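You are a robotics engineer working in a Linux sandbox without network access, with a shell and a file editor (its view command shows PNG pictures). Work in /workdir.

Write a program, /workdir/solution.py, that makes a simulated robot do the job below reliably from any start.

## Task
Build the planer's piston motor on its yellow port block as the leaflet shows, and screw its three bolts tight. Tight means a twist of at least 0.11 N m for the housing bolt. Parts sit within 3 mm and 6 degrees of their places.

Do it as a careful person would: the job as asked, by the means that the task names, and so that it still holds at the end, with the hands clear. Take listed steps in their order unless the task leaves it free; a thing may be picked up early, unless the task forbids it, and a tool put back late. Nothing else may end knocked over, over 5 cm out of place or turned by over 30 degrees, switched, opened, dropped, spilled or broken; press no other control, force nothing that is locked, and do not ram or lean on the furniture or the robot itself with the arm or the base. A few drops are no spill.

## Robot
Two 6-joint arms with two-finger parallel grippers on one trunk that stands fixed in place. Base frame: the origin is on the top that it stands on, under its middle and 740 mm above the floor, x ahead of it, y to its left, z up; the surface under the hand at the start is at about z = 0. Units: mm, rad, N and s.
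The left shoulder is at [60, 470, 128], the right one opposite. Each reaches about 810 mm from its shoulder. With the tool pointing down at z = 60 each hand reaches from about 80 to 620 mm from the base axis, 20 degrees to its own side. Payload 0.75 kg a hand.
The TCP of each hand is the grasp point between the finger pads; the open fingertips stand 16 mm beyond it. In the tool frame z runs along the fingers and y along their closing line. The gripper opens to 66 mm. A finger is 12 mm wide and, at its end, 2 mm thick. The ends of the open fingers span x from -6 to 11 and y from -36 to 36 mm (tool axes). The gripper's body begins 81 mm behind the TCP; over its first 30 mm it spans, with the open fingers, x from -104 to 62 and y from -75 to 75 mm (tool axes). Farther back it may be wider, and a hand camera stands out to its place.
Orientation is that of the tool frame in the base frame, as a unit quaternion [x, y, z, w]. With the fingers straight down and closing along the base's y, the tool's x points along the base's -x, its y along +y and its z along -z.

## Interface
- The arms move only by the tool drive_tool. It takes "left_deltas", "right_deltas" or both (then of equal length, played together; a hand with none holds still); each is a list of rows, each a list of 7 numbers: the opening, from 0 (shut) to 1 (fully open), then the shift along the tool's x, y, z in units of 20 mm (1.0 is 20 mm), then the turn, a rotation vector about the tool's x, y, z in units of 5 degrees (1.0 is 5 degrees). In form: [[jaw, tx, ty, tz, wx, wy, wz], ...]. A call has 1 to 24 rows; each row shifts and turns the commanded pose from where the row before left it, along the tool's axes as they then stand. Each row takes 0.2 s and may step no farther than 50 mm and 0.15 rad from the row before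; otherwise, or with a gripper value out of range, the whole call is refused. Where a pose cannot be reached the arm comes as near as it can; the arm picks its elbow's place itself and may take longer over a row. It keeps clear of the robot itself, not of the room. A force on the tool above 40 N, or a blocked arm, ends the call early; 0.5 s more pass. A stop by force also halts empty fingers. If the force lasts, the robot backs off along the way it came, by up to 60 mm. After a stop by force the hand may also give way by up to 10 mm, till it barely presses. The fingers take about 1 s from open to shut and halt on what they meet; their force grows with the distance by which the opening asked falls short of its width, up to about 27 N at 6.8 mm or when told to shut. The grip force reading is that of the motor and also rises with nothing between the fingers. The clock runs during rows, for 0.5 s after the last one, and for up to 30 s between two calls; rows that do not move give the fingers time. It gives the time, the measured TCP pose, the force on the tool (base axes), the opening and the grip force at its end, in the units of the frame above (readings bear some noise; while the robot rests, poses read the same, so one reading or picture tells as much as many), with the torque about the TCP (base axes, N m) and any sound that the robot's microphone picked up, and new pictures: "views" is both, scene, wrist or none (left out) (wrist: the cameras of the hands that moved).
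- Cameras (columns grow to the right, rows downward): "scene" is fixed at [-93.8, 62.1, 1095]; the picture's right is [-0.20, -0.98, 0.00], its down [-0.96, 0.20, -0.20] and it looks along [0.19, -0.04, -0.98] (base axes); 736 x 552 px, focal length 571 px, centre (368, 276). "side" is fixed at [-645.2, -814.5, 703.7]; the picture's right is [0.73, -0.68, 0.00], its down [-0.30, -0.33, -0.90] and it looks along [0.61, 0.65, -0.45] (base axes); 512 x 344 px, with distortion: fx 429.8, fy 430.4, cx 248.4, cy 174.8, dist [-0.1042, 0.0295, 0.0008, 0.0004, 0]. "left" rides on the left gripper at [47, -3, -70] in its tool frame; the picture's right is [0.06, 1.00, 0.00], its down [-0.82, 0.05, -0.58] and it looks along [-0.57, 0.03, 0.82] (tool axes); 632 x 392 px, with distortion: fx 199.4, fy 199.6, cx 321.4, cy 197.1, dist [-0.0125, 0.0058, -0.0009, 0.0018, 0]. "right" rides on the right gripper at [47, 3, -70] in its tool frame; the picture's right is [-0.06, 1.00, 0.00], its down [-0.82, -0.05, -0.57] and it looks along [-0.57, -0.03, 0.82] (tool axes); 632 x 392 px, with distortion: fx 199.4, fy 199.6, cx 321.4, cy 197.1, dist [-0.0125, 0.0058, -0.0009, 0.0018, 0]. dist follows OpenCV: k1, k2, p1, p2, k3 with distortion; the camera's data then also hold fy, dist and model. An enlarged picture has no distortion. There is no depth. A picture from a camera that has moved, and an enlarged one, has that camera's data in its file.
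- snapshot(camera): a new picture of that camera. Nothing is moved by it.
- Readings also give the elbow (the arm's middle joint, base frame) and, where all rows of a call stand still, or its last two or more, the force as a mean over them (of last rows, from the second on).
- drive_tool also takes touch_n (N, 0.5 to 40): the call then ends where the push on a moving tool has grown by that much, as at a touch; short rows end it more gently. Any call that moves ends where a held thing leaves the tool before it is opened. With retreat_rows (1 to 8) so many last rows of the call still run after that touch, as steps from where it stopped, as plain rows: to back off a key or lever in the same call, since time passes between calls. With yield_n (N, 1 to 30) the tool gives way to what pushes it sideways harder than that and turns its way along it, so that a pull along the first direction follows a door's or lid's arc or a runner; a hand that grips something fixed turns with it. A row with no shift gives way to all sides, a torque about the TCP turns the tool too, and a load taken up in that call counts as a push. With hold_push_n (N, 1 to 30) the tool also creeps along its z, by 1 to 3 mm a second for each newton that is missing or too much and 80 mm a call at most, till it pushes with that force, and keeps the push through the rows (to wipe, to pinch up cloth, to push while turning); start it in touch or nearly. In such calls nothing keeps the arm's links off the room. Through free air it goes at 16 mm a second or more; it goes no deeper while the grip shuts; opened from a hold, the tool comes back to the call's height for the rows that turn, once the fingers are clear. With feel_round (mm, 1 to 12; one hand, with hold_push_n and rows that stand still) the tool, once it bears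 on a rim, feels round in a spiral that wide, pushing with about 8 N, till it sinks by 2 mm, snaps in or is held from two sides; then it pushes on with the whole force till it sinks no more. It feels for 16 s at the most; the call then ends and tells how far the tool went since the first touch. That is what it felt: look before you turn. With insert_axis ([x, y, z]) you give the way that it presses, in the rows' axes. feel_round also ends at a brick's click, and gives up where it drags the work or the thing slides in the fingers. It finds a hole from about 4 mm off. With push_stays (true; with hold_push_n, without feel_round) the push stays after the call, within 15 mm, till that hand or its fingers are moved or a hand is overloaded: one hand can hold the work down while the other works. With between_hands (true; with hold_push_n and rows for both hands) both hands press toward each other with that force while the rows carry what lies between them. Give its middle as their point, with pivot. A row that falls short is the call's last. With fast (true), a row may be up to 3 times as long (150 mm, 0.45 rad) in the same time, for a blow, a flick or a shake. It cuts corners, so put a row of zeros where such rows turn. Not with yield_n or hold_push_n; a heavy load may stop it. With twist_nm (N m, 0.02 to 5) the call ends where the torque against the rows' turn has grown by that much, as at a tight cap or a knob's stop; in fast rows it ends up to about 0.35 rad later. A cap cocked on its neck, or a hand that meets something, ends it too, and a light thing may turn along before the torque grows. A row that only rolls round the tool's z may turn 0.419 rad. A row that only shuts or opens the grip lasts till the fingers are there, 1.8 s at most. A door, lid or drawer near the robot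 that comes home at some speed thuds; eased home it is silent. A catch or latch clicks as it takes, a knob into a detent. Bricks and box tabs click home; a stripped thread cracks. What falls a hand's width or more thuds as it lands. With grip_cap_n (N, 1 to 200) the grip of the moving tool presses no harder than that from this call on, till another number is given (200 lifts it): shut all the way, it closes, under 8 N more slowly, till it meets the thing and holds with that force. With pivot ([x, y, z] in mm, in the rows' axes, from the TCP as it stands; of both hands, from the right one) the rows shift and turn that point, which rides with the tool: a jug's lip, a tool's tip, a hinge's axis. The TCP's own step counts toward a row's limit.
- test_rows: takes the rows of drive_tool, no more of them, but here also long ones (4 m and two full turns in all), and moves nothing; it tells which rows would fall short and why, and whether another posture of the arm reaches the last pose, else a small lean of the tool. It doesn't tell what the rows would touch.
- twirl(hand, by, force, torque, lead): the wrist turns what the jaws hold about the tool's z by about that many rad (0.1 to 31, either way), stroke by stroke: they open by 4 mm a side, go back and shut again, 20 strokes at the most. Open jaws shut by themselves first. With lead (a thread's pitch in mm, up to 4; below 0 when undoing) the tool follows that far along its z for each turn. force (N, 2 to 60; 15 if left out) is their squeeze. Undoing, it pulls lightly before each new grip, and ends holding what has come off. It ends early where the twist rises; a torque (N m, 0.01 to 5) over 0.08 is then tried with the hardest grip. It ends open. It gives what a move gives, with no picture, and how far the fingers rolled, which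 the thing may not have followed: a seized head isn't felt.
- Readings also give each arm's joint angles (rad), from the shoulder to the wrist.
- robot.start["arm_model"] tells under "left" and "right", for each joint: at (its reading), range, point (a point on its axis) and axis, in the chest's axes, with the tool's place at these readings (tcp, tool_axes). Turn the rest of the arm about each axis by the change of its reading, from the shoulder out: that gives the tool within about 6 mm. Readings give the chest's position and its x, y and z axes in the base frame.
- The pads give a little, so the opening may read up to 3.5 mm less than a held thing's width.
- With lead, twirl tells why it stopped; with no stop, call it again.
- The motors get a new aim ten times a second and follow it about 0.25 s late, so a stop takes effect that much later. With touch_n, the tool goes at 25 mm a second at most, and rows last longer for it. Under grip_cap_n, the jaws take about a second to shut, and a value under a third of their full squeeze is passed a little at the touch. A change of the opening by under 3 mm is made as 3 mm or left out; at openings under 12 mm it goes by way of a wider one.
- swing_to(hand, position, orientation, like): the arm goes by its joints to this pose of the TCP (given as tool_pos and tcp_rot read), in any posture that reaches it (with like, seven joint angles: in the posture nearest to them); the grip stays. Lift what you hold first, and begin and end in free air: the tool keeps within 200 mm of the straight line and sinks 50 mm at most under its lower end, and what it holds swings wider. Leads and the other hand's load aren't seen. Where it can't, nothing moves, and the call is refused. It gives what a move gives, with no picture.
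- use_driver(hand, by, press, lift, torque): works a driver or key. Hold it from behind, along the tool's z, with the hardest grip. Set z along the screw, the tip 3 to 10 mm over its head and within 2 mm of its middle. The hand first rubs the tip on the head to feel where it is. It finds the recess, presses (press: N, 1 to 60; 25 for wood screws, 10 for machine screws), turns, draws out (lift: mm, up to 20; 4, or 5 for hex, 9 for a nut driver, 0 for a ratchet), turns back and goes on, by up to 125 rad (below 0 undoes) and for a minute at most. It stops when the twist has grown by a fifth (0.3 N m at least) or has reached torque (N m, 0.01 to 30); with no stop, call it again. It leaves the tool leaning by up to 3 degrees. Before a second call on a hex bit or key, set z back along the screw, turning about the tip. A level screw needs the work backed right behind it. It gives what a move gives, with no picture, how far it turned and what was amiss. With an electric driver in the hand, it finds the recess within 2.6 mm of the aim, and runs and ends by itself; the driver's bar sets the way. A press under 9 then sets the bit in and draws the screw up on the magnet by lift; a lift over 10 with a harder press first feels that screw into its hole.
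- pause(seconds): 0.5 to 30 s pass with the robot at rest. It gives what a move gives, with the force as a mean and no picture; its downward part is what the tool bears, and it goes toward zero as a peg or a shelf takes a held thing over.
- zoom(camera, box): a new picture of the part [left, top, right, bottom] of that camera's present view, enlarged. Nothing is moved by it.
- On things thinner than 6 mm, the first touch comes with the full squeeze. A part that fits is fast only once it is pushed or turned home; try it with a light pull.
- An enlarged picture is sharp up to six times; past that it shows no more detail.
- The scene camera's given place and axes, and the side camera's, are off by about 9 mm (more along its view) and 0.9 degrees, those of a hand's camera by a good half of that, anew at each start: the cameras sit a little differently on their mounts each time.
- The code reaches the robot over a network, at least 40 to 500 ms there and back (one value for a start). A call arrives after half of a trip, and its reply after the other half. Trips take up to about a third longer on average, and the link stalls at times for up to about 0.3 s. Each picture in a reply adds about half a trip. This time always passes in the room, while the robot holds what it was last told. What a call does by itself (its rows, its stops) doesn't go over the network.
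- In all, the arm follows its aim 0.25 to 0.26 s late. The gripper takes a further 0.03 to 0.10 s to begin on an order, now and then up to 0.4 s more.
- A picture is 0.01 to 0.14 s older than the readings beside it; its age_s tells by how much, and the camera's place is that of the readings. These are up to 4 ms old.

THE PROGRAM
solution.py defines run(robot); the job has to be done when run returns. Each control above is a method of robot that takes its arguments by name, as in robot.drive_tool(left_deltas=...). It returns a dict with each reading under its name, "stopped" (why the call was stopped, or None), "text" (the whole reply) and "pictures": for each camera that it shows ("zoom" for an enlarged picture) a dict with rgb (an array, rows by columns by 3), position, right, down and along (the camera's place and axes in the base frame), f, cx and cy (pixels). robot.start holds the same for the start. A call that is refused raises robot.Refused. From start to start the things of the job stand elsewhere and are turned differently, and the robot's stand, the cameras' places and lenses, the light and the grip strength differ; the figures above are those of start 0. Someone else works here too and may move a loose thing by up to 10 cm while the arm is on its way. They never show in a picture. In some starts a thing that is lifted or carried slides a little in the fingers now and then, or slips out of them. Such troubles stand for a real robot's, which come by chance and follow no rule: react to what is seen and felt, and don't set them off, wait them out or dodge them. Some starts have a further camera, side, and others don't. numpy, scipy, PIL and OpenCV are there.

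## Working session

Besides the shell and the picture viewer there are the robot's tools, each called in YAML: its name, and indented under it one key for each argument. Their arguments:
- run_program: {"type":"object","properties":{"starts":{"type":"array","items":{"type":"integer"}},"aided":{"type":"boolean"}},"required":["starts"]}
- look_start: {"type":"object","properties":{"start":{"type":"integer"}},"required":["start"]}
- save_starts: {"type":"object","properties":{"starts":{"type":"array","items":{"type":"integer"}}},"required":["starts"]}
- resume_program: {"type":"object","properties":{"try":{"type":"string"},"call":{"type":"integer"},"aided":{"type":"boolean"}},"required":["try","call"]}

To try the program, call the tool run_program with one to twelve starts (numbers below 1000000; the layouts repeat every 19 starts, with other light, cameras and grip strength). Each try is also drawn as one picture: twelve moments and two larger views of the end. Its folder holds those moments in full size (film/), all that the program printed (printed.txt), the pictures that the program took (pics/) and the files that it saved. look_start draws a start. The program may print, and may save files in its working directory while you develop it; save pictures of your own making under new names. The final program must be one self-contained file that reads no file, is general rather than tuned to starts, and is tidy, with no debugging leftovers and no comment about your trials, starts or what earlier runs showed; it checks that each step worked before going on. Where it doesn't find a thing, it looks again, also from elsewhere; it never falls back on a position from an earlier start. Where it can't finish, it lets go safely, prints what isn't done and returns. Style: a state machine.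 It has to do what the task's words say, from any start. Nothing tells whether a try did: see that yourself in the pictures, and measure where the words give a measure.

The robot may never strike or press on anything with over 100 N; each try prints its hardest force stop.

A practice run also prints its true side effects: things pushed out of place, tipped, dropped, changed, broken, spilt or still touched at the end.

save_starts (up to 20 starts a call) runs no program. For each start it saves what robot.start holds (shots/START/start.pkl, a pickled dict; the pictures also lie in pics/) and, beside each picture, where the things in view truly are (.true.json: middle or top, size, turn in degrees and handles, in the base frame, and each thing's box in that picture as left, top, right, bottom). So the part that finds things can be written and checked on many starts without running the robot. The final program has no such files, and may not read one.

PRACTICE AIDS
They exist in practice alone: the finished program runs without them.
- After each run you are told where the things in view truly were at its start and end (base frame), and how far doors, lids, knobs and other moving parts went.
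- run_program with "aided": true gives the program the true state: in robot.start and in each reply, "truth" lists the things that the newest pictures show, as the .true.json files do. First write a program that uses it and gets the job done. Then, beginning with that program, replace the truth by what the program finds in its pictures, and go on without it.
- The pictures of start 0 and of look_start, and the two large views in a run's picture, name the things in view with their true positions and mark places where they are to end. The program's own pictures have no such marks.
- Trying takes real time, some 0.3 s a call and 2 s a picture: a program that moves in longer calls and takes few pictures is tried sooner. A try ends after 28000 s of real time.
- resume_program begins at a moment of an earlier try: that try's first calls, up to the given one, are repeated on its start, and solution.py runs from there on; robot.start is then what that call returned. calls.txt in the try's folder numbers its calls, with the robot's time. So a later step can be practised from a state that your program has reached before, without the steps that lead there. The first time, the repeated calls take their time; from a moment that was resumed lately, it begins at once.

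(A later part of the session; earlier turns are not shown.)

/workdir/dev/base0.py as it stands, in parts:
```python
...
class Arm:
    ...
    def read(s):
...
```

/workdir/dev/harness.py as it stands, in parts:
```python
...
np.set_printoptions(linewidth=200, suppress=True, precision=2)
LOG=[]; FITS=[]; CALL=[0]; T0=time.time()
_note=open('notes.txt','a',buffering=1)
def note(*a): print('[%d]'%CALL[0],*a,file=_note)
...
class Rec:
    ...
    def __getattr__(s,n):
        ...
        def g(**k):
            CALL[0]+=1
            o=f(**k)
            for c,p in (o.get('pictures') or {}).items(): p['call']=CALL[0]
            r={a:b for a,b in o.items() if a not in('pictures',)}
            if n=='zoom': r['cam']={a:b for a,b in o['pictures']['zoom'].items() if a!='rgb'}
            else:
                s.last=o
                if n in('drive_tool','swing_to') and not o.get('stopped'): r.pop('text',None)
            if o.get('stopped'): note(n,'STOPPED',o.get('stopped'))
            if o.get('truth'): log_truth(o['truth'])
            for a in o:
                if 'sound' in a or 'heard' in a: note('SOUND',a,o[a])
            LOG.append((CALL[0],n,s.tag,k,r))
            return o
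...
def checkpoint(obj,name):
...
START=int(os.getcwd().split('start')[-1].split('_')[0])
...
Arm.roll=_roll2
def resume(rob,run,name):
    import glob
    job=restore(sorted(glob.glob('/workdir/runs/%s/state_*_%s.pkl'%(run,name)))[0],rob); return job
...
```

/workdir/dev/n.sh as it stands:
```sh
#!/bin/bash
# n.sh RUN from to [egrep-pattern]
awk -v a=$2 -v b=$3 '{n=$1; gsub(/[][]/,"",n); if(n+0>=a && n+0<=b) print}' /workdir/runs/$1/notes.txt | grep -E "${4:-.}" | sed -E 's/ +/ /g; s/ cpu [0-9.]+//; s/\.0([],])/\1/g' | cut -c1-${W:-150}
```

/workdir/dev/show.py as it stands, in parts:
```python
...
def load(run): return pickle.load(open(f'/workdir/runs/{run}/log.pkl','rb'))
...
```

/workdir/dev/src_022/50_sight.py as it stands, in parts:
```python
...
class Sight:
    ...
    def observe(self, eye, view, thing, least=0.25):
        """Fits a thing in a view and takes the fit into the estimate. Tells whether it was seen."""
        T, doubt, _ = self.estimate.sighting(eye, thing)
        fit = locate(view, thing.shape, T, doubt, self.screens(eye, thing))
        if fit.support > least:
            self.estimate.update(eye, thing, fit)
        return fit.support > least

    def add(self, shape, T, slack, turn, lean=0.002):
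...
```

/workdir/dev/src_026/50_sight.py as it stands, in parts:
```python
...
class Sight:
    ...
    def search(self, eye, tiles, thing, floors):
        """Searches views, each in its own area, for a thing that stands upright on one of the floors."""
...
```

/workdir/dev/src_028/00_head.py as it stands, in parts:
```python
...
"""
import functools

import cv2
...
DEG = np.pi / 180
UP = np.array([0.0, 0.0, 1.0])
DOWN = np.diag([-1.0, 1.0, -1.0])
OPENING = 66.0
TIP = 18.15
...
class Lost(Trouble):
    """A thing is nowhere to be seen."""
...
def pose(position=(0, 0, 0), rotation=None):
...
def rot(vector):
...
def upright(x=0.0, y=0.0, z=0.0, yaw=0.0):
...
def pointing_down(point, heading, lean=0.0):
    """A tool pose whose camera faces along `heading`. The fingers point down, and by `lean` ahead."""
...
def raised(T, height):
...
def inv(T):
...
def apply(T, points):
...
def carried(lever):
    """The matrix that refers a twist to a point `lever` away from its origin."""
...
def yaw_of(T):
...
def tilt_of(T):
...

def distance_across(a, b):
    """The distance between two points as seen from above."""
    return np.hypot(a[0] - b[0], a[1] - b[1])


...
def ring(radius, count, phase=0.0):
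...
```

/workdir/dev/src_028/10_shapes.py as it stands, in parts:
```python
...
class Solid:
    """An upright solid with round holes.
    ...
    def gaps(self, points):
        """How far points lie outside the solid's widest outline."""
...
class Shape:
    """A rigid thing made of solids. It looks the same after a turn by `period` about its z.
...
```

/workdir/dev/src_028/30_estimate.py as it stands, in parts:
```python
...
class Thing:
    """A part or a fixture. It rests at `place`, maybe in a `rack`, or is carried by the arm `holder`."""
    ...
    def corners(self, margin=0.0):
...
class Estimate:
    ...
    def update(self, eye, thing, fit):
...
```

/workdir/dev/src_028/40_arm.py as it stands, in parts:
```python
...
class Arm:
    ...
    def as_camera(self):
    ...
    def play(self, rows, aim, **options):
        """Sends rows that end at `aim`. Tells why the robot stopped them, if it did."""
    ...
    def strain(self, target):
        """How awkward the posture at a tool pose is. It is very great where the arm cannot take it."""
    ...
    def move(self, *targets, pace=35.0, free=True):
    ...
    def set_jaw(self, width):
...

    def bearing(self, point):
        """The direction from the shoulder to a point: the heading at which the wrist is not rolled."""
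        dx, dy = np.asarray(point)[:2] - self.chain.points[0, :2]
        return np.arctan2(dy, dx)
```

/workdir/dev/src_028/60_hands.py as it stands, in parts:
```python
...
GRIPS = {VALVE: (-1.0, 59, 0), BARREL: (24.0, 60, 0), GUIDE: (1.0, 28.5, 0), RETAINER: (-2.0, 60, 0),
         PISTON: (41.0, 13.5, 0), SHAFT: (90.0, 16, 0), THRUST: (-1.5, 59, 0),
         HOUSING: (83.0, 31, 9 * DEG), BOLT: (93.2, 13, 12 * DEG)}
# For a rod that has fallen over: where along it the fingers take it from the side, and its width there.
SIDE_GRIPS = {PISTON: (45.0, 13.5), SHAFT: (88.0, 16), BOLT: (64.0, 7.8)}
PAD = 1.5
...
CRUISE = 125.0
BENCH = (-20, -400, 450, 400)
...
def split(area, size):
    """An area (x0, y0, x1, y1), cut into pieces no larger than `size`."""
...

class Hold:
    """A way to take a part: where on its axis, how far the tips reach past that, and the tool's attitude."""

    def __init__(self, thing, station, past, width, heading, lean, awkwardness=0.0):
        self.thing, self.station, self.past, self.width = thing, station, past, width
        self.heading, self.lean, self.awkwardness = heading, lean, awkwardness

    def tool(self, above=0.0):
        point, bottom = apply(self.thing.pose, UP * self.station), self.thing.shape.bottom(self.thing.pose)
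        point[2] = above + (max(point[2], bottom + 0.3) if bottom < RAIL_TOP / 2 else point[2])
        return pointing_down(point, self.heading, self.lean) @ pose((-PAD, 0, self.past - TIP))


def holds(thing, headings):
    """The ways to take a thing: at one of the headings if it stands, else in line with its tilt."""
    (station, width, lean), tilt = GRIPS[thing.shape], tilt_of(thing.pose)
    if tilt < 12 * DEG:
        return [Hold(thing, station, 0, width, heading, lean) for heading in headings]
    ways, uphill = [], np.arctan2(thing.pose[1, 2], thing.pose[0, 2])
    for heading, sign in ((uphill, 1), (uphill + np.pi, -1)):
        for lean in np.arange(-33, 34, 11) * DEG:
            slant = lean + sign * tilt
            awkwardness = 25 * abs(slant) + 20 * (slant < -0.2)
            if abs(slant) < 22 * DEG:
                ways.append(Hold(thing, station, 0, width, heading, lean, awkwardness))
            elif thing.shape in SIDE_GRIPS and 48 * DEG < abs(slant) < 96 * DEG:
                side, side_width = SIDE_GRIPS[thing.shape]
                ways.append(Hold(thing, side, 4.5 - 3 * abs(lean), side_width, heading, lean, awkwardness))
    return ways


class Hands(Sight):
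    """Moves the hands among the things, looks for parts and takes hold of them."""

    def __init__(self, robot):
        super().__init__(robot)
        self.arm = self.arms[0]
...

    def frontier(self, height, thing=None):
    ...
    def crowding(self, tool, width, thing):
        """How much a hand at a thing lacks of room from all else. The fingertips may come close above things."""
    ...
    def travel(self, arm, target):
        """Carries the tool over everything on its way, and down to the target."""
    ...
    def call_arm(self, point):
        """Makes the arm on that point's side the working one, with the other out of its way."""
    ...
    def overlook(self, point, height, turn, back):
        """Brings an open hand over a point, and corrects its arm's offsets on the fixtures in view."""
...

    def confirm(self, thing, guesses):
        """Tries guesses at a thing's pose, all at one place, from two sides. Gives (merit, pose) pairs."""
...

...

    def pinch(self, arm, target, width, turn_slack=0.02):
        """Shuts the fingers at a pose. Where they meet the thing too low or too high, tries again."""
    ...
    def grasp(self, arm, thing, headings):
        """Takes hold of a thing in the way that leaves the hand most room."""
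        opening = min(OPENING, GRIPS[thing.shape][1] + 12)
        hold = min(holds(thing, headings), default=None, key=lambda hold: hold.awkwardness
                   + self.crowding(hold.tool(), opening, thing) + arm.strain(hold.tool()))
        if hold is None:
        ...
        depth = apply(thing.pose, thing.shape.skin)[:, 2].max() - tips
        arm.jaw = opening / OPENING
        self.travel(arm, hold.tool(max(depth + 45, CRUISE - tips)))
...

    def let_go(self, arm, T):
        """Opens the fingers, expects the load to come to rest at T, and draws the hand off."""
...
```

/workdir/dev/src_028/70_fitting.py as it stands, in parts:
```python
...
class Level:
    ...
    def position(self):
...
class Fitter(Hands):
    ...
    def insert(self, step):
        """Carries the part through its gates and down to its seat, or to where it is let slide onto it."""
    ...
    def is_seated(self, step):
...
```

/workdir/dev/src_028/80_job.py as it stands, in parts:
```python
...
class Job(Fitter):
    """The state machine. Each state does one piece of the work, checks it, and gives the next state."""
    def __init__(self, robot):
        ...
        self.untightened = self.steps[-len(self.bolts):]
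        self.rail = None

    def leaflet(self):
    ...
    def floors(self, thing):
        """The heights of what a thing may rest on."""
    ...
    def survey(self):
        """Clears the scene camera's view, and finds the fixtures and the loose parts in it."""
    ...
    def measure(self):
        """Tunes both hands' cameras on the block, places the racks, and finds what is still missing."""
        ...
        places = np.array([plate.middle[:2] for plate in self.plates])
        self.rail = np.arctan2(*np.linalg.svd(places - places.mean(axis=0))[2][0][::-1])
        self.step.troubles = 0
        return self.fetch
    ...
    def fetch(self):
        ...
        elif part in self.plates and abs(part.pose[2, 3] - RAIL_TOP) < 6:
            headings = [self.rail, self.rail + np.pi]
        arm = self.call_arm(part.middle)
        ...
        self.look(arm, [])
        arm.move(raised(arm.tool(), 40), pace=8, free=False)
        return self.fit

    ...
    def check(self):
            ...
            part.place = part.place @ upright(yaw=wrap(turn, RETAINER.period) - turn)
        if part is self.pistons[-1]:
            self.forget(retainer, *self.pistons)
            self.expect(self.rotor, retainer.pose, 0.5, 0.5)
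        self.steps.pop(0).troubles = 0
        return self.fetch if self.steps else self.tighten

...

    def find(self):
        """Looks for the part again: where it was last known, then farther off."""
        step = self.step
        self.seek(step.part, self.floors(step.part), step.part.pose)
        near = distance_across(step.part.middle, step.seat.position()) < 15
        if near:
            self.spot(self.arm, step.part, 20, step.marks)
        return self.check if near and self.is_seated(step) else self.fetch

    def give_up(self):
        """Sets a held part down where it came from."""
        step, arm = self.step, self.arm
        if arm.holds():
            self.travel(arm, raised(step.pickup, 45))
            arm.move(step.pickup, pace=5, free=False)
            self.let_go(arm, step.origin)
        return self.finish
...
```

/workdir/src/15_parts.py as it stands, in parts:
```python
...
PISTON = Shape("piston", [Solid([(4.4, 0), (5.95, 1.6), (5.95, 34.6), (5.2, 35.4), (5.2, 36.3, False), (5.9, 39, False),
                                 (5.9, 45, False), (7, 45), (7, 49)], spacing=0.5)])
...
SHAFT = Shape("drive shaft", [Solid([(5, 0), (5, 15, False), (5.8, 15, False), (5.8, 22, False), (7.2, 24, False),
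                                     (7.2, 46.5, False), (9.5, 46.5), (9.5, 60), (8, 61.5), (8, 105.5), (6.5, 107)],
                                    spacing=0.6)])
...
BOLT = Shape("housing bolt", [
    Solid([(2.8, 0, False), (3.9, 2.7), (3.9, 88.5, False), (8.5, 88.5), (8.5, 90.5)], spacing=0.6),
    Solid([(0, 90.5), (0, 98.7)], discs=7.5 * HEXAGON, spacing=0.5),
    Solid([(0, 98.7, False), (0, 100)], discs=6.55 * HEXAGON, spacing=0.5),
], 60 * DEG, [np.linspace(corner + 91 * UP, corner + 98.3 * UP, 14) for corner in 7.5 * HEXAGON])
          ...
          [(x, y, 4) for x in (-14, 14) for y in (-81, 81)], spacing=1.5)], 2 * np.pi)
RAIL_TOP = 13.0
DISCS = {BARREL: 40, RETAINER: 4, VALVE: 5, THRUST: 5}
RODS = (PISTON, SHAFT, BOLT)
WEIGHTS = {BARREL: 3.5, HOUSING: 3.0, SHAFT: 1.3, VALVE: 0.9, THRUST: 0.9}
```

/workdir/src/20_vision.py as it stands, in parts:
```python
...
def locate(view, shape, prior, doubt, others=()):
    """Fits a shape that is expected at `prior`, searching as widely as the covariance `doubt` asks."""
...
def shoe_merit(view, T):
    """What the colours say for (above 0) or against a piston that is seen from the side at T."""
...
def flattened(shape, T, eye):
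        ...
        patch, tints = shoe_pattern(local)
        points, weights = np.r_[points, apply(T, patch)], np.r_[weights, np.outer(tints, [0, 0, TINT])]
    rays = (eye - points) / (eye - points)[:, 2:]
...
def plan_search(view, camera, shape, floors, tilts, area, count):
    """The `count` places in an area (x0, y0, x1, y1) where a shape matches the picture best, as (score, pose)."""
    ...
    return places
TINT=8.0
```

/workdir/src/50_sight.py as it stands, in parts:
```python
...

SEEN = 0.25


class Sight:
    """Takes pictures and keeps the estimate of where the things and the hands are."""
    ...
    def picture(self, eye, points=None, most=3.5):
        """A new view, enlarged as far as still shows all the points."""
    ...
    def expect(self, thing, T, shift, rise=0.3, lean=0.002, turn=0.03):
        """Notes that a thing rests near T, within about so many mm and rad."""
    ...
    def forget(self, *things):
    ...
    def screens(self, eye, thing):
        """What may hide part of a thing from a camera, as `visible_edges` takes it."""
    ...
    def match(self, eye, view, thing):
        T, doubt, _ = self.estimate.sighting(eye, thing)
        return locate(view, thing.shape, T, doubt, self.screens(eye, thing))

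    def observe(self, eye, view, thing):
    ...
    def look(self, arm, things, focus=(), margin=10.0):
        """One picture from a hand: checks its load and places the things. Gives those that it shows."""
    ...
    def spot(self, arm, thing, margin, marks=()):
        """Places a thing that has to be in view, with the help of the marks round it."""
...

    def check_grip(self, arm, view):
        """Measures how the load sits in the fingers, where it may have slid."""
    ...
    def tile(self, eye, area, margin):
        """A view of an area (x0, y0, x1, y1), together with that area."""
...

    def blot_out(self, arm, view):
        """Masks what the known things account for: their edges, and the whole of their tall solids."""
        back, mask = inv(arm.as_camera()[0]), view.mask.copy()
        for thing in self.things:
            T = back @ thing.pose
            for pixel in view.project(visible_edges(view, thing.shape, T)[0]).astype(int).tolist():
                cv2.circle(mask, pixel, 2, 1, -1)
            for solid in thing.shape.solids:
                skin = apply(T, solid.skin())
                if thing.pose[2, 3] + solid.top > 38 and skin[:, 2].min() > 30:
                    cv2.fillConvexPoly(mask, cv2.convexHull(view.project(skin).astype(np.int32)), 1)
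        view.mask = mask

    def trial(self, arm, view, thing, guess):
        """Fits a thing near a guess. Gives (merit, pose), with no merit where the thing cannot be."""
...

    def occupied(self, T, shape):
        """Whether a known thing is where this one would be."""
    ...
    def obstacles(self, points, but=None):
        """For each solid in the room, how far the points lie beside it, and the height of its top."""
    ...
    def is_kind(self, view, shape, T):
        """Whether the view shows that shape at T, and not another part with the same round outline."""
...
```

View /workdir/pics/c1.png

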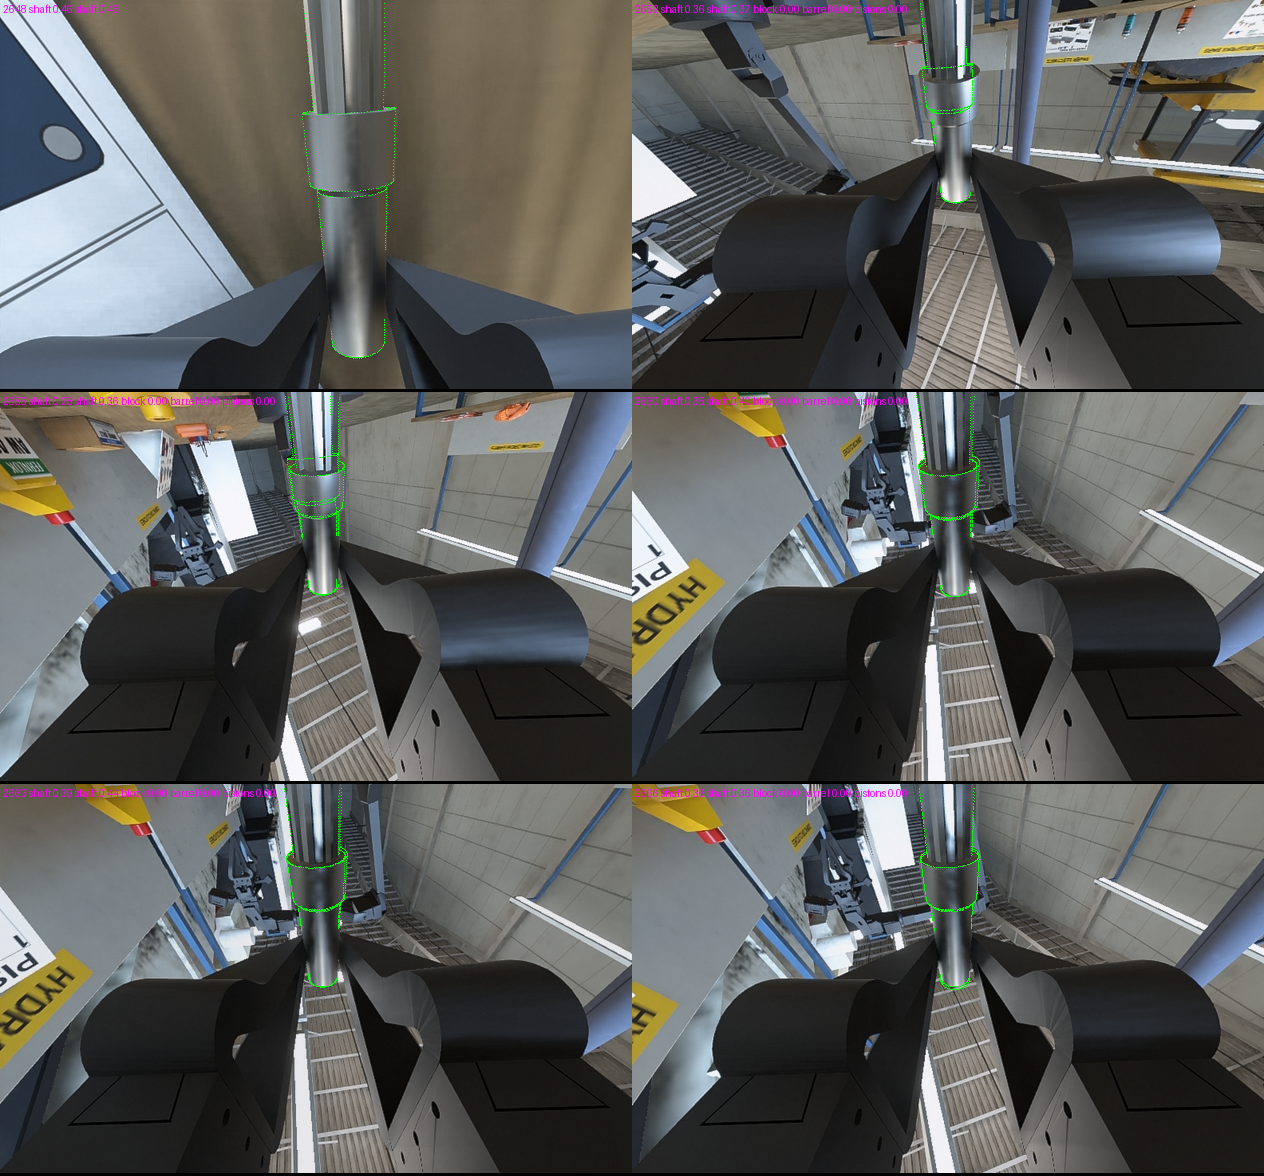

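```bash
cd /workdir; python3 - <<'E'
def sub(path,a,b):
    s=open(path).read(); assert s.count(a)==1,(path,a,s.count(a)); open(path,'w').write(s.replace(a,b))
def between(path,a,b,new):
    s=open(path).read(); i=s.index(a); j=s.index(b,i); open(path,'w').write(s[:i]+new+s[j:])
V='src/20_vision.py'; S='src/50_sight.py'; H='src/60_hands.py'; J='src/80_job.py'; A='src/40_arm.py'
sub(V,'TINT=8.0\n',''); sub(V,'[0, 0, TINT]','[0, 0, 10]')
sub('src/00_head.py','''def distance_across(''','''def is_fallen(T):
    return tilt_of(T) > 35 * DEG


def distance_across(''')
sub('src/15_parts.py','RAIL_TOP = 13.0\n','''RAIL_TOP = 13.0
RAIL = Shape("plate rail", [Solid([(0, 0, False), (0, RAIL_TOP)], spacing=3,
                                  discs=[(x, y, 1) for x in (-125, 125) for y in (-16, 16)])], np.pi)
''')
sub(S,'''        return locate(view, thing.shape, T, doubt, self.screens(eye, thing))
''','''        fit = locate(view, thing.shape, T, doubt, self.screens(eye, thing))
        if thing.shape is PISTON and is_fallen(thing.pose):
            fit.merit += shoe_merit(view, fit.T)
        return fit
''')
between(S,'    def trial(self','    def occupied(','''    def rested(self, shape, T, eye):
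        """A fallen rod's pose, slid along the line of sight until it rests on what is known to be there."""
        ray = eye - apply(T, shape.middle)
        for floor in sorted({top for _, top in self.obstacles(T[None, :3, 3]) if top < LOW} | {0}, reverse=True):
            T = pose(ray / ray[2] * (floor - shape.bottom(T))) @ T
            if any(gaps[0] < 0 and top == floor for gaps, top in self.obstacles(apply(T, [shape.middle]))):
                break
        return T

    def trial(self, arm, view, thing, guess):
        """Fits a thing near a guess. Gives (merit, pose), with no merit where the thing cannot be."""
        camera = arm.as_camera()[0]
        if is_fallen(guess):
            guess = self.rested(thing.shape, guess, camera[:3, 3])
        self.expect(thing, guess, 3, 4, 0.1, 0.5)
        fit = self.match(arm, view, thing)
        self.forget(thing)
        T = camera @ fit.T
        possible = fit.merit > SEEN and thing.shape.bottom(T) > -8 and not self.occupied(T, thing.shape)
        return (fit.merit * min(1, fit.count / 120), T) if possible and self.is_kind(view, thing.shape, fit.T) else (0, T)

''')
sub(S,'solid.top > 38 and','solid.top > LOW and'); sub(S,'SEEN = 0.25\n','SEEN = 0.25\nLOW = 38.0\n')
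sub(S,'''    def check_grip(self, arm, view):''','''    def check_swing(self, arm, pivot):
        """Finds how far a rod has swung in the fingers about a point in the tool frame."""
        shape, fits = arm.load.shape, []
        view = self.picture(arm, apply(arm.tool(), [(x, y, 15 + z) for x, z in ring(shape.height, 12) for y in (-20, 20)
                                                    if z > -1]))
        hanging = pose(pivot, rot([0, np.pi - np.arctan2(arm.grip[0, 2], arm.grip[2, 2]), 0])) @ pose(-pivot) @ arm.grip
        for angle in np.arange(-60, 61, 8) * DEG:
            grip = pose(pivot, rot([0, angle, 0])) @ pose(-pivot) @ hanging
            axes = np.kron(np.eye(2), arm.mount[:3, :3].T) @ carried(grip[:3, 3] - pivot)
            doubt = axes @ np.diag(np.square([1.5, 0.5, 1.5, 0.008, 0.06, 0.06])) @ axes.T
            fits.append(locate(view, shape, inv(arm.mount) @ grip, doubt))
        arm.grip = arm.mount @ max(fits, key=lambda fit: fit.merit * min(1, fit.count / 120)).T

    def check_grip(self, arm, view):''')
sub(A,'''    def bearing(self''','''    def limit_grip(self, force):
        self.play([[self.jaw, 0, 0, 0, 0, 0, 0]] * 3, self.aim, grip_cap_n=force)

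    def bearing(self''')
between(H,'# For a rod that has fallen','PAD = ','''# For a rod that has fallen over: where along it the fingers take it, its width there, and the light
# squeeze under which it swings upright.
SIDE_GRIPS = {PISTON: (47.0, 14, 1.5), SHAFT: (99.0, 16, 5), BOLT: (89.5, 17, 2)}
''')
between(H,'class Hold:','class Hands(','''class Hold:
    """A way to take a part: where on its axis, how far the tips reach past that, and the tool's attitude."""

    def __init__(self, thing, station, past, width, heading, lean, awkwardness=0.0):
        self.thing, self.station, self.past, self.width = thing, station, past, width
        self.heading, self.lean, self.awkwardness = heading, lean, awkwardness
        self.opening = min(OPENING, width + (9 if past else 12))

    def tool(self, above=0.0):
        point, bottom = apply(self.thing.pose, UP * self.station), self.thing.shape.bottom(self.thing.pose)
        point[2] = above + (max(point[2], bottom + 0.3) if bottom < RAIL_TOP / 2 else point[2])
        return pointing_down(point, self.heading, self.lean) @ pose((-PAD, 0, self.past - TIP))


def holds(thing, headings):
    """The ways to take a thing: at one of the headings if it stands, else with the fingers beside its tilt."""
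    (station, width, lean), tilt = GRIPS[thing.shape], tilt_of(thing.pose)
    if tilt < 12 * DEG:
        return [Hold(thing, station, 0, width, heading, lean) for heading in headings]
    ways, uphill = [], np.arctan2(thing.pose[1, 2], thing.pose[0, 2])
    for heading, sign in ((uphill, 1), (uphill + np.pi, -1)):
        for lean in np.arange(-33, 34, 11) * DEG:
            slant = lean + sign * tilt
            if thing.shape in SIDE_GRIPS and is_fallen(thing.pose):
                side, side_width, _ = SIDE_GRIPS[thing.shape]
                ways.append(Hold(thing, side, 4.5 - 3 * abs(lean), side_width, heading, lean, 30 * abs(lean)))
            elif abs(slant) < 22 * DEG:
                ways.append(Hold(thing, station, 0, width, heading, lean, 25 * abs(slant) + 20 * (slant < -0.2)))
    return ways


''')
between(H,'    def confirm(','    def pinch(','''    def confirm(self, thing, guess):
        """Looks at a guess from up to three sides. Keeps the thing there if two of them show it."""
        shape, votes = thing.shape, []
        self.expect(thing, guess, 4, 5, 0.1, 0.5)
        for turn in (0.3, -0.9, 1.4):
            arm = self.overlook(thing.middle, max(thing.middle[2] + 90 + shape.radius, CRUISE + 20), turn, 30)
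            view = self.picture(arm, thing.corners(25))
            fit = self.match(arm, view, thing)
            votes.append(fit.merit * min(1, fit.count / 120) > 0.33 and self.is_kind(view, shape, fit.T))
            if votes[-1]:
                self.estimate.update(arm, thing, fit)
            if votes.count(votes[-1]) == 2:
                break
        self.forget(thing)
        if votes[-1] and shape.bottom(thing.pose) > -5 and not self.occupied(thing.pose, shape):
            self.things.append(thing)
        return thing in self.things

    def comb(self, thing, area, floors, turn):
        """The likeliest poses of a thing, standing or fallen, in an area."""
        shape = thing.shape
        tilts = DEG * np.array([0, 20, 70, 90] if shape in RODS else [0, 20] if shape in GRIPS else [0])
        arm = self.overlook(np.reshape(area, (2, 2)).mean(axis=0), 235, turn, 35)
        view = self.tile(arm, area, shape.radius)[0]
        places = plan_search(self.blotted(arm, view), arm.as_camera()[0], shape, floors, tilts, area, 8)
        trials = sorted((self.trial(arm, view, thing, T) for _, T in places), key=lambda trial: -trial[0])
        return [T for merit, T in trials[:2] if merit > 0.33]

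    def seek(self, thing, floors, guesses=()):
        """Looks for a thing with the hands' cameras: at the guesses, round the first, then all over the bench."""
        areas, refuted = split(BENCH, 165), []
        searches = [(area, turn) for turn in (0, 1.3) for area in areas]
        if any(self.confirm(thing, guess) for guess in guesses):
            return
        if guesses:
            near = apply(guesses[0], thing.shape.middle)[:2]
            searches.sort(key=lambda search: distance_across(np.reshape(search[0], (2, 2)).mean(axis=0), near)
                          + 150 * search[1])
            searches[:0] = [((*(near - 100), *(near + 100)), turn) for turn in (0, -1.3)]
        for area, turn in searches:
            for T in self.comb(thing, area, floors, turn):
                middle = apply(T, thing.shape.middle)
                if sum(distance_across(middle, place) < 20 for place in refuted) < 2 and self.confirm(thing, T):
                    return
                refuted.append(middle)
        raise Lost("the %s is nowhere to be seen" % thing.shape.name)

''')
sub(S,'''    def blot_out(self, arm, view):
        """Masks what the known things account for: their edges, and the whole of their tall solids."""
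        back, mask = inv(arm.as_camera()[0]), view.mask.copy()
''','''    def blotted(self, arm, view):
        """The view with all masked that the known things account for: their edges, and their tall solids whole."""
        back, rest = inv(arm.as_camera()[0]), copy.copy(view)
        rest.mask = view.mask.copy()
''')
sub(S,'cv2.circle(mask, pixel','cv2.circle(rest.mask, pixel'); sub(S,'cv2.fillConvexPoly(mask,','cv2.fillConvexPoly(rest.mask,'); sub(S,'        view.mask = mask\n','        return rest\n')
sub('src/00_head.py','import functools\n','import copy\nimport functools\n')
sub(H,'''        opening = min(OPENING, GRIPS[thing.shape][1] + 12)
''',''); sub(H,'self.crowding(hold.tool(), opening, thing)','self.crowding(hold.tool(), hold.opening, thing)'); sub(H,'arm.jaw = opening / OPENING','arm.jaw = hold.opening / OPENING')
sub(H,'''    def let_go(self''','''    def dangle(self, arm):
        """Lifts a fallen rod by its top with a light grip, so that it comes to hang between the fingers."""
        thing, tool = arm.load, arm.tool()
        station, _, squeeze = SIDE_GRIPS[thing.shape]
        pivot = apply(arm.grip, UP * station)
        lifted = pointing_down(apply(tool, pivot) + UP * (station + 12), yaw_of(tool @ pose(rotation=DOWN))) @ pose(-pivot)
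        try:
            arm.limit_grip(squeeze)
            arm.move(lifted, pace=5, free=False)
        finally:
            arm.limit_grip(200)
        self.check_swing(arm, pivot)

    def let_go(self''')
sub(J,'''        self.rail = None
''','''        self.rail = Thing(RAIL)
''')
sub(J,'''        self.rail = np.arctan2(*np.linalg.svd(places - places.mean(axis=0))[2][0][::-1])
''','''        dx, dy = np.linalg.svd(places - places.mean(axis=0))[2][0]
        self.expect(self.rail, upright(*places.mean(axis=0), 0, np.arctan2(dy, dx)), 3)
''')
sub(J,'headings = [self.rail, self.rail + np.pi]','headings = yaw_of(self.rail.pose) + np.array([0, np.pi])')
sub(J,'''        arm.move(raised(arm.tool(), 40), pace=8, free=False)
''','''        if part.shape in RODS and is_fallen(part.pose):
            self.dangle(arm)
        else:
            arm.move(raised(arm.tool(), 40), pace=8, free=False)
''')
sub(J,'''        if part is self.pistons[-1]:
            self.forget(retainer, *self.pistons)
            self.expect(self.rotor, retainer.pose, 0.5, 0.5)
        self.steps.pop(0).troubles = 0
''','''        if part.shape is PISTON and self.steps[1].part is self.shaft:
            self.forget(retainer, *self.pistons)
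            self.expect(self.rotor, retainer.pose, 0.5, 0.5)
        self.steps.pop(0).troubles = 0
''')
between(J,'    def find(self)','    def give_up(','''    def find(self):
        """Looks for the part again. A fallen one then waits until the like ones are fitted and out of its way."""
        step, part = self.step, self.step.part
        guesses = [part.pose]
        if step.origin is not None and distance_across(step.origin[:3, 3], part.pose[:3, 3]) > 5:
            guesses.append(step.origin)
        self.seek(part, self.floors(part), guesses)
        if distance_across(part.middle, step.seat.position()) < 15:
            self.spot(self.arm, part, 20, step.marks)
            if self.is_seated(step):
                return self.check
        if is_fallen(part.pose):
            self.steps.insert(sum(other.part.shape is part.shape for other in self.steps) - 1, self.steps.pop(0))
        return self.fetch

''')
E
python3 - <<'E'
s=open('/workdir/dev/harness.py').read()
s=s.replace("            CALL[0]+=1\n","            CALL[0]+=1\n            if time.time()-T0>CAP[0]: raise TimeoutError('dev cap')\n")
s=s.replace("LOG=[]; FITS=[];","CAP=[3000]; LOG=[]; FITS=[];")
s=s.replace("def resume(rob","""_confirm=Hands.confirm
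def _confirm2(self,thing,guess):
    r=_confirm(self,thing,guess); note('CONFIRM',thing.shape.name,r,apply(guess,thing.shape.middle),'%.0f'%(tilt_of(guess)/DEG),'->',thing.middle,'%.0f'%(tilt_of(thing.pose)/DEG)); return r
Hands.confirm=_confirm2
_comb=Hands.comb
def _comb2(self,thing,area,floors,turn):
    r=_comb(self,thing,area,floors,turn); note('COMB',np.round(area),turn,[np.round(apply(T,thing.shape.middle)).tolist() for T in r]); return r
Hands.comb=_comb2
_cs=Sight.check_swing
def _cs2(self,arm,pivot):
    _cs(self,arm,pivot); p=arm.load; note('SWUNG',p.shape.name,'tilt %.0f'%(tilt_of(p.pose)/DEG),p.middle,'w',arm.width,'pivot',apply(inv(arm.grip),pivot))
Sight.check_swing=_cs2
def resume(rob""")
open('/workdir/dev/harness.py','w').write(s)
E
cat > dev/g1.py <<'E'
# pivot experiment: lay a rod down, find it, take it from the side, let it hang
def lay(job,arm,part,xy,az):
    T=upright(*xy,6,az); best=min((arm.strain(upright(*xy,20,y)@inv(arm.grip)),y) for y in np.arange(0,6.28,.3))[1]
    T=upright(*xy,12,best)@pose(rotation=rot([np.cos(az)*.3,np.sin(az)*.3,0]))
    job.travel(arm,T@inv(arm.grip)); arm.set_jaw(50); arm.load=None; arm.move(raised(arm.tool(),90),free=False)
    job.expect(part,upright(*xy,0),3); arm.robot.pause(seconds=1.5)
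def dev_main(rob):
    job=Job(rob); job.survey(); job.measure()
    part,caps={0:(job.pistons[0],(2,1,3,1.5)),1:(job.shaft,(5,3,8)),2:(job.bolts[2],(3,10,2))}[START%3]
    arm=job.call_arm(part.middle); job.grasp(arm,part,yaw_of(part.pose)+np.arange(30,360,60)*DEG); arm.move(raised(arm.tool(),40),pace=8,free=False)
    for i,cap in enumerate(caps):
        lay(job,arm,part,(170,-360) if part.shape is not PISTON else (150,-340),i*1.7)
        checkpoint(job,'laid%d'%i)
        job.seek(part,job.floors(part),[part.pose]); SIDE_GRIPS[part.shape]=(*SIDE_GRIPS[part.shape][:2],cap)
        job.grasp(arm,part,[0,1,2,3]); job.look(arm,[]); note('CAP',cap,arm.width,'tilt %.0f'%(tilt_of(part.pose)/DEG))
        job.dangle(arm); job.look(arm,[]); note('AFTER',part.middle,'%.0f'%(tilt_of(part.pose)/DEG),arm.holds())
CAP[0]=900
E
./build.sh dev/g1.py
```

```text
1962 solution.py
```

run_program:
  starts: [0,1,2]
  aided: true

```text
start 0: the program ran to its end; ended at 240 s after 104 calls; force stops 0; side effects: none; picture: runs/029_start0/film.png
truly, at the start (base frame, mm): valve plate middle [75.0, 145.0, 16.0], turned -70.0 degrees; cylinder barrel middle [175.0, 179.0, 24.0], turned -86.0 degrees; ball guide middle [295.0, 129.0, 7.0], turned -108.0 degrees; piston retainer middle [75.0, 235.0, 15.0], turned -90.0 degrees; motor piston middle [59.0, -169.0, 29.0], turned -90.0 degrees; motor piston middle [59.0, -215.0, 29.0], turned -90.0 degrees; motor piston middle [59.0, -261.0, 29.0], turned -90.0 degrees; motor piston middle [105.0, -169.0, 29.0], turned -90.0 degrees; motor piston middle [105.0, -215.0, 29.0], turned -90.0 degrees; motor piston middle [105.0, -261.0, 29.0], turned -90.0 degrees; motor piston middle [151.0, -169.0, 29.0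], turned -90.0 degrees; motor piston middle [151.0, -215.0, 29.0], turned -90.0 degrees; motor piston middle [151.0, -261.0, 29.0], turned -90.0 degrees; drive shaft middle [250.0, -166.0, 58.0], turned -90.0 degrees; thrust plate middle [75.0, 325.0, 16.0], turned -90.0 degrees; motor housing middle [210.0, 320.0, 49.0], turned -80.0 degrees
truly, at the end (base frame, mm): valve plate middle [75.0, 145.0, 16.0], turned -70.0 degrees; cylinder barrel middle [175.0, 179.0, 24.0], turned -86.0 degrees; ball guide middle [295.0, 129.0, 7.0], turned -108.0 degrees; piston retainer middle [75.0, 235.0, 15.0], turned -90.0 degrees; motor piston middle [59.0, -169.0, 29.0], turned -90.0 degrees; motor piston middle [59.0, -215.0, 29.0], turned -90.0 degrees; motor piston middle [155.0, -375.0, 7.0], turned -26.0 degrees; motor piston middle [105.0, -169.0, 29.0], turned -90.0 degrees; motor piston middle [105.0, -215.0, 29.0], turned -90.0 degrees; motor piston middle [105.0, -261.0, 29.0], turned -90.0 degrees; motor piston middle [151.0, -169.0, 29.0], turned -90.0 degrees; motor piston middle [151.0, -215.0, 29.0], turned -90.0 degrees; motor piston middle [151.0, -261.0, 29.0], turned -90.0 degrees; drive shaft middle [250.0, -166.0, 58.0], turned -90.0 degrees; thrust plate middle [75.0, 325.0, 16.0], turned -90.0 degrees; motor housing middle [210.0, 320.0, 49.0], turned -80.0 degrees
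Traceback (most recent call last):
  File "solution.py", line 1887, in run
    try: dev_main(rob)
         ~~~~~~~~^^^^^
  File "solution.py", line 1960, in dev_main
    job.grasp(arm,part,[0,1,2,3]); job.look(arm,[]); note('CAP',cap,arm.width,'tilt %.0f'%(tilt_of(part.pose)/DEG))
    ~~~~~~~~~^^^^^^^^^^^^^^^^^^^^
  File "solution.py", line 1380, in grasp
    arm.steer(hold.tool(depth + 4), TIPS, [1, 1, 2.5, 0.015, 0.015, 0.02])
    ~~~~~~~~~^^^^^^^^^^^^^^^^^^^^^^^^^^^^^^^^^^^^^^^^^^^^^^^^^^^^^^^^^^^^^
  File "solution.py", line 927, in steer
    raise Trouble("the hand does not get there")
<run_path>.Trouble: the hand does not get there
calls 104 wall 285 cpu 93

start 1: the program ran to its end; ended at 818 s after 338 calls; force stops 0; side effects: none; picture: runs/029_start1/film.png
truly, at the start (base frame, mm): valve plate middle [75.0, 145.0, 16.0], turned -70.0 degrees; cylinder barrel middle [180.0, 167.0, 24.0], turned -102.0 degrees; ball guide middle [262.0, 170.0, 7.0], turned -65.0 degrees; piston retainer middle [75.0, 235.0, 15.0], turned -90.0 degrees; motor piston middle [59.0, -169.0, 29.0], turned -90.0 degrees; motor piston middle [59.0, -215.0, 29.0], turned -90.0 degrees; motor piston middle [59.0, -261.0, 29.0], turned -90.0 degrees; motor piston middle [105.0, -169.0, 29.0], turned -90.0 degrees; motor piston middle [105.0, -215.0, 29.0], turned -90.0 degrees; motor piston middle [105.0, -261.0, 29.0], turned -90.0 degrees; motor piston middle [151.0, -169.0, 29.0], turned -90.0 degrees; motor piston middle [151.0, -215.0, 29.0], turned -90.0 degrees; motor piston middle [151.0, -261.0, 29.0], turned -90.0 degrees; drive shaft middle [250.0, -166.0, 58.0], turned -90.0 degrees; thrust plate middle [75.0, 325.0, 16.0], turned -90.0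 degrees; motor housing middle [226.0, 285.0, 49.0], turned -89.0 degrees
truly, at the end (base frame, mm): valve plate middle [75.0, 145.0, 16.0], turned -70.0 degrees; cylinder barrel middle [180.0, 167.0, 24.0], turned -102.0 degrees; ball guide middle [262.0, 170.0, 7.0], turned -65.0 degrees; piston retainer middle [75.0, 235.0, 15.0], turned -90.0 degrees; motor piston middle [59.0, -169.0, 29.0], turned -90.0 degrees; motor piston middle [59.0, -215.0, 29.0], turned -90.0 degrees; motor piston middle [59.0, -261.0, 29.0], turned -90.0 degrees; motor piston middle [105.0, -169.0, 29.0], turned -90.0 degrees; motor piston middle [105.0, -215.0, 29.0], turned -90.0 degrees; motor piston middle [105.0, -261.0, 29.0], turned -90.0 degrees; motor piston middle [151.0, -169.0, 29.0], turned -90.0 degrees; motor piston middle [151.0, -215.0, 29.0], turned -90.0 degrees; motor piston middle [151.0, -261.0, 29.0], turned -90.0 degrees; drive shaft middle [183.0, -419.0, 10.0], turned 13.0 degrees; thrust plate middle [75.0, 325.0, 16.0], turned -90.0 degrees; motor housing middle [226.0, 285.0, 49.0], turned -89.0 degrees
Traceback (most recent call last):
  File "solution.py", line 1887, in run
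    try: dev_main(rob)
         ~~~~~~~~^^^^^
  File "solution.py", line 1959, in dev_main
    job.seek(part,job.floors(part),[part.pose]); SIDE_GRIPS[part.shape]=(*SIDE_GRIPS[part.shape][:2],cap)
    ~~~~~~~~^^^^^^^^^^^^^^^^^^^^^^^^^^^^^^^^^^^
  File "solution.py", line 1350, in seek
    raise Lost("the %s is nowhere to be seen" % thing.shape.name)
<run_path>.Lost: the drive shaft is nowhere to be seen
calls 338 wall 886 cpu 333

start 2: the program ran to its end; ended at 382 s after 168 calls; force stops 0; side effects: none; picture: runs/029_start2/film.png
truly, at the start (base frame, mm): valve plate middle [75.0, 145.0, 16.0], turned -70.0 degrees; cylinder barrel middle [161.0, 146.0, 24.0], turned -96.0 degrees; ball guide middle [236.0, 163.0, 7.0], turned -112.0 degrees; piston retainer middle [75.0, 235.0, 15.0], turned -90.0 degrees; motor piston middle [59.0, -169.0, 29.0], turned -90.0 degrees; motor piston middle [59.0, -215.0, 29.0], turned -90.0 degrees; motor piston middle [59.0, -261.0, 29.0], turned -90.0 degrees; motor piston middle [105.0, -169.0, 29.0], turned -90.0 degrees; motor piston middle [105.0, -215.0, 29.0], turned -90.0 degrees; motor piston middle [105.0, -261.0, 29.0], turned -90.0 degrees; motor piston middle [151.0, -169.0, 29.0], turned -90.0 degrees; motor piston middle [151.0, -215.0, 29.0], turned -90.0 degrees; motor piston middle [151.0, -261.0, 29.0], turned -90.0 degrees; drive shaft middle [250.0, -166.0, 58.0], turned -90.0 degrees; thrust plate middle [75.0, 325.0, 16.0], turned -90.0 degrees; motor housing middle [286.0, 265.0, 49.0], turned -102.0 degrees
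truly, at the end (base frame, mm): valve plate middle [75.0, 145.0, 16.0], turned -70.0 degrees; cylinder barrel middle [161.0, 146.0, 24.0], turned -96.0 degrees; ball guide middle [236.0, 163.0, 7.0], turned -112.0 degrees; piston retainer middle [75.0, 235.0, 15.0], turned -90.0 degrees; motor piston middle [59.0, -169.0, 29.0], turned -90.0 degrees; motor piston middle [59.0, -215.0, 29.0], turned -90.0 degrees; motor piston middle [59.0, -261.0, 29.0], turned -90.0 degrees; motor piston middle [105.0, -169.0, 29.0], turned -90.0 degrees; motor piston middle [105.0, -215.0, 29.0], turned -90.0 degrees; motor piston middle [105.0, -261.0, 29.0], turned -90.0 degrees; motor piston middle [151.0, -169.0, 29.0], turned -90.0 degrees; motor piston middle [151.0, -215.0, 29.0], turned -90.0 degrees; motor piston middle [151.0, -261.0, 29.0], turned -90.0 degrees; drive shaft middle [250.0, -166.0, 58.0], turned -90.0 degrees; thrust plate middle [75.0, 325.0, 16.0], turned -90.0 degrees; motor housing middle [286.0, 265.0, 49.0], turned -102.0 degrees
Traceback (most recent call last):
  File "solution.py", line 1887, in run
    try: dev_main(rob)
         ~~~~~~~~^^^^^
  File "solution.py", line 1960, in dev_main
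    job.grasp(arm,part,[0,1,2,3]); job.look(arm,[]); note('CAP',cap,arm.width,'tilt %.0f'%(tilt_of(part.pose)/DEG))
    ~~~~~~~~~^^^^^^^^^^^^^^^^^^^^
  File "solution.py", line 1377, in grasp
    self.spot(arm, thing, 35, [thing.rack] if thing.rack else [])
    ~~~~~~~~~^^^^^^^^^^^^^^^^^^^^^^^^^^^^^^^^^^^^^^^^^^^^^^^^^^^^
  File "solution.py", line 1065, in spot
    raise Trouble("the %s is not where it should be" % thing.shape.name)
<run_path>.Trouble: the housing bolt is not where it should be
calls 168 wall 453 cpu 173
```

```bash
cd /workdir; for s in 0 1 2; do echo "== $s"; W=170 dev/n.sh 029_start$s 58 400 'COMB|CONFIRM|SWUNG|CAP|AFTER|STOPPED|truth' | grep -v ", 29\]\|, 58\]\|, 54\]\|, 16\]\|, 24\]\|, 49\]\|, 15\]"| head -22; done; W=170 dev/n.sh 029_start0 88 104 | grep -v truth | tail -26
```

```text
== 0
[68] truth motor piston [[61, -261, 68], -90, 2]
[69] truth motor piston [[140, -349, 41], -123, 19]
[70] truth motor piston [[151, -373, 7], -22, 89]
[71] truth motor piston [[155, -375, 7], -26, 89]
[80] CONFIRM piston False [ 150. -340. 24.5] 0 -> [ 150. -340. 24.5] 0
[84] COMB [ 50. -440. 250. -240.] 0 [[161, -374, 8]]
[92] CONFIRM piston True [ 160.71 -374. 8.15] 89 -> [ 161. -373.83 6.12] 91
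== 1
[67] truth drive shaft [[251, -165, 98], -90, 0]
[68] truth drive shaft [[181, -375, 66], -72, 17]
[69] truth drive shaft [[180, -375, 65], -72, 17]
[70] truth drive shaft [[183, -419, 10], 13, 92]
[80] CONFIRM drive shaft False [ 170. -360. 53.5] 0 -> [ 170. -360. 53.5] 0
[84] COMB [ 70. -460. 270. -260.] 0 []
[88] COMB [ 70. -460. 270. -260.] -1.3 []
[92] COMB [ 137. -400. 293. -240.] 0 [[290, -283, 12]]
[100] CONFIRM drive shaft False [ 289.99 -283.29 11.76] 95 -> [ 289.99 -283.29 11.76] 95
[104] COMB [ -20. -400. 137. -240.] 0 []
[108] COMB [ 137. -240. 293. -80.] 0 []
[112] COMB [ 293. -400. 450. -240.] 0 [[295, -330, 70]]
[120] CONFIRM drive shaft False [ 295.23 -330.22 70.45] 16 -> [ 295.23 -330.22 70.45] 16
[125] COMB [ -20. -240. 137. -80.] 0 []
[130] COMB [ 137. -400. 293. -240.] 1.3 []
[134] COMB [ 293. -240. 450. -80.] 0 []
[139] COMB [ -20. -400. 137. -240.] 1.3 []
[143] COMB [137. -80. 293. 80.] 0 [[293, -9, 10], [292, -30, 10]]
[151] CONFIRM drive shaft False [292.74 -8.84 10.07] 91 -> [292.74 -8.84 10.07] 91
[159] CONFIRM drive shaft False [292.05 -30.15 9.65] 91 -> [292.05 -30.15 9.65] 91
[163] COMB [-20. -80. 137. 80.] 0 []
[167] COMB [ 137. -240. 293. -80.] 1.3 [[237, -210, 45]]
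== 2
[80] CONFIRM housing bolt False [ 170. -360. 50.] 0 -> [ 170. -360. 50.] 0
[84] COMB [ 70. -460. 270. -260.] 0 [[188, -417, 12]]
[92] CONFIRM housing bolt False [ 187.54 -416.54 11.53] 94 -> [ 188.78 -417.46 4.17] 92
[96] COMB [ 70. -460. 270. -260.] -1.3 [[192, -425, 6], [190, -421, 9]]
[104] CONFIRM housing bolt False [ 191.67 -424.62 5.61] 87 -> [ 192.02 -425.38 0.83] 84
[112] COMB [ -20. -400. 137. -240.] 0 []
[116] COMB [ 137. -240. 293. -80.] 0 []
[120] COMB [ 293. -400. 450. -240.] 0 []
[124] COMB [ -20. -240. 137. -80.] 0 [[42, -217, 26], [42, -233, 26]]
[132] CONFIRM housing bolt False [ 42.26 -216.51 26.06] 89 -> [ 42.26 -216.51 26.06] 89
[140] CONFIRM housing bolt False [ 42.13 -232.8 25.99] 89 -> [ 42.13 -232.8 25.99] 89
[145] COMB [ 137. -400. 293. -240.] 1.3 [[183, -399, 8], [143, -282, 23]]
[153] CONFIRM housing bolt False [ 143.17 -282.31 23.23] 64 -> [ 143.17 -282.31 23.23] 64
[157] COMB [ 293. -240. 450. -80.] 0 [[369, -139, 8], [370, -129, 8]]
[165] CONFIRM housing bolt True [ 368.81 -138.88 8.11] 94 -> [ 367.08 -138.49 10.6 ] 97
[88] fit piston f 689 sup 0.32 mer 0.32 d [ 1.03 1.25 -0.45] [ 0.98 1.4 21.62] chi 0.9
[90] mv r n 16 dq [ 275 4 5 -3 -18 1472] mm [0.6 1.7 0.5] tcp [ 153.1 -337.9 145.6] 
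[91] fit piston tray f 196 sup 0.84 mer 0.83 d [-0.04 0.97 0.24] [ 0.13 0.05 -0.15] chi 0.8
[91] fit bolt stand f 196 sup 0.64 mer 0.63 d [-0.33 -0.29 0.26] [ 0.02 0.09 -0.11] chi 0.8
[92] fit piston f 689 sup 0.34 mer 0.34 d [ 0.16 -0.09 0.21] [-0.34 0.49 -0.07] chi 0.7
[92] CONFIRM piston True [ 160.71 -374. 8.15] 89 -> [ 161. -373.83 6.12] 91
[94] mv r n 18 dq [ -254 -171 104 2 60 -1486] mm [ 0.4 -0.1 0.6] tcp [ 151.8 -392.6 143.8] 
[95] fit piston tray f 690 sup 0.56 mer 0.56 d [-0.13 0.08 -0.36] [-0. -0.02 0.04] chi 0.3
[95] fit piston f 690 sup 0.24 mer 0.23 d [ 1.09 0.34 -0.5 ] [ 0.24 0.22 -0.17] chi 1.1
[96] mv r n 7 dq [ 2 180 294 1 -474 -5] mm [-8. -7.3 71.8] tcp [ 152.1 -391.3 108.8] 
[97] fit piston f 690 sup 0.28 mer 0.27 d [ 0.58 0.32 -0.3 ] [ 0.15 -0.06 -0.1 ] chi 0.9
[98] mv r n 1 dq [ -8 85 220 0 -303 0] mm [-14.6 -11.1 71.7] tcp [ 135.9 -403.2 107.2] 
[99] mv r n 1 dq [ -24 133 197 0 -370 -24] mm [-17.4 -15.6 72.3] tcp [ 132.6 -408.8 106.9] 
[100] mv r n 1 dq [ 0 142 192 0 -395 0] mm [-18.5 -17.4 72.5] tcp [ 131.8 -410.7 107.1] 
[101] mv r n 1 dq [ 12 146 191 0 -402 16] mm [-21.4 -20.3 75.7] tcp [ 129.2 -412.7 110. ] 
[102] mv r n 1 dq [ 7 147 199 2 -423 9] mm [-22.1 -19.4 77.2] tcp [ 127.5 -411.8 111.5] 
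[103] mv r n 1 dq [ -12 145 204 0 -431 -7] mm [-23.6 -21. 78.7] tcp [ 126.5 -414.2 112.8] 
[104] mv r n 1 dq [ 5 143 208 0 -445 8] mm [-32.8 -28.4 98.2] tcp [ 120.6 -417.2 130.3] 
[104] Traceback (most recent call last):
```

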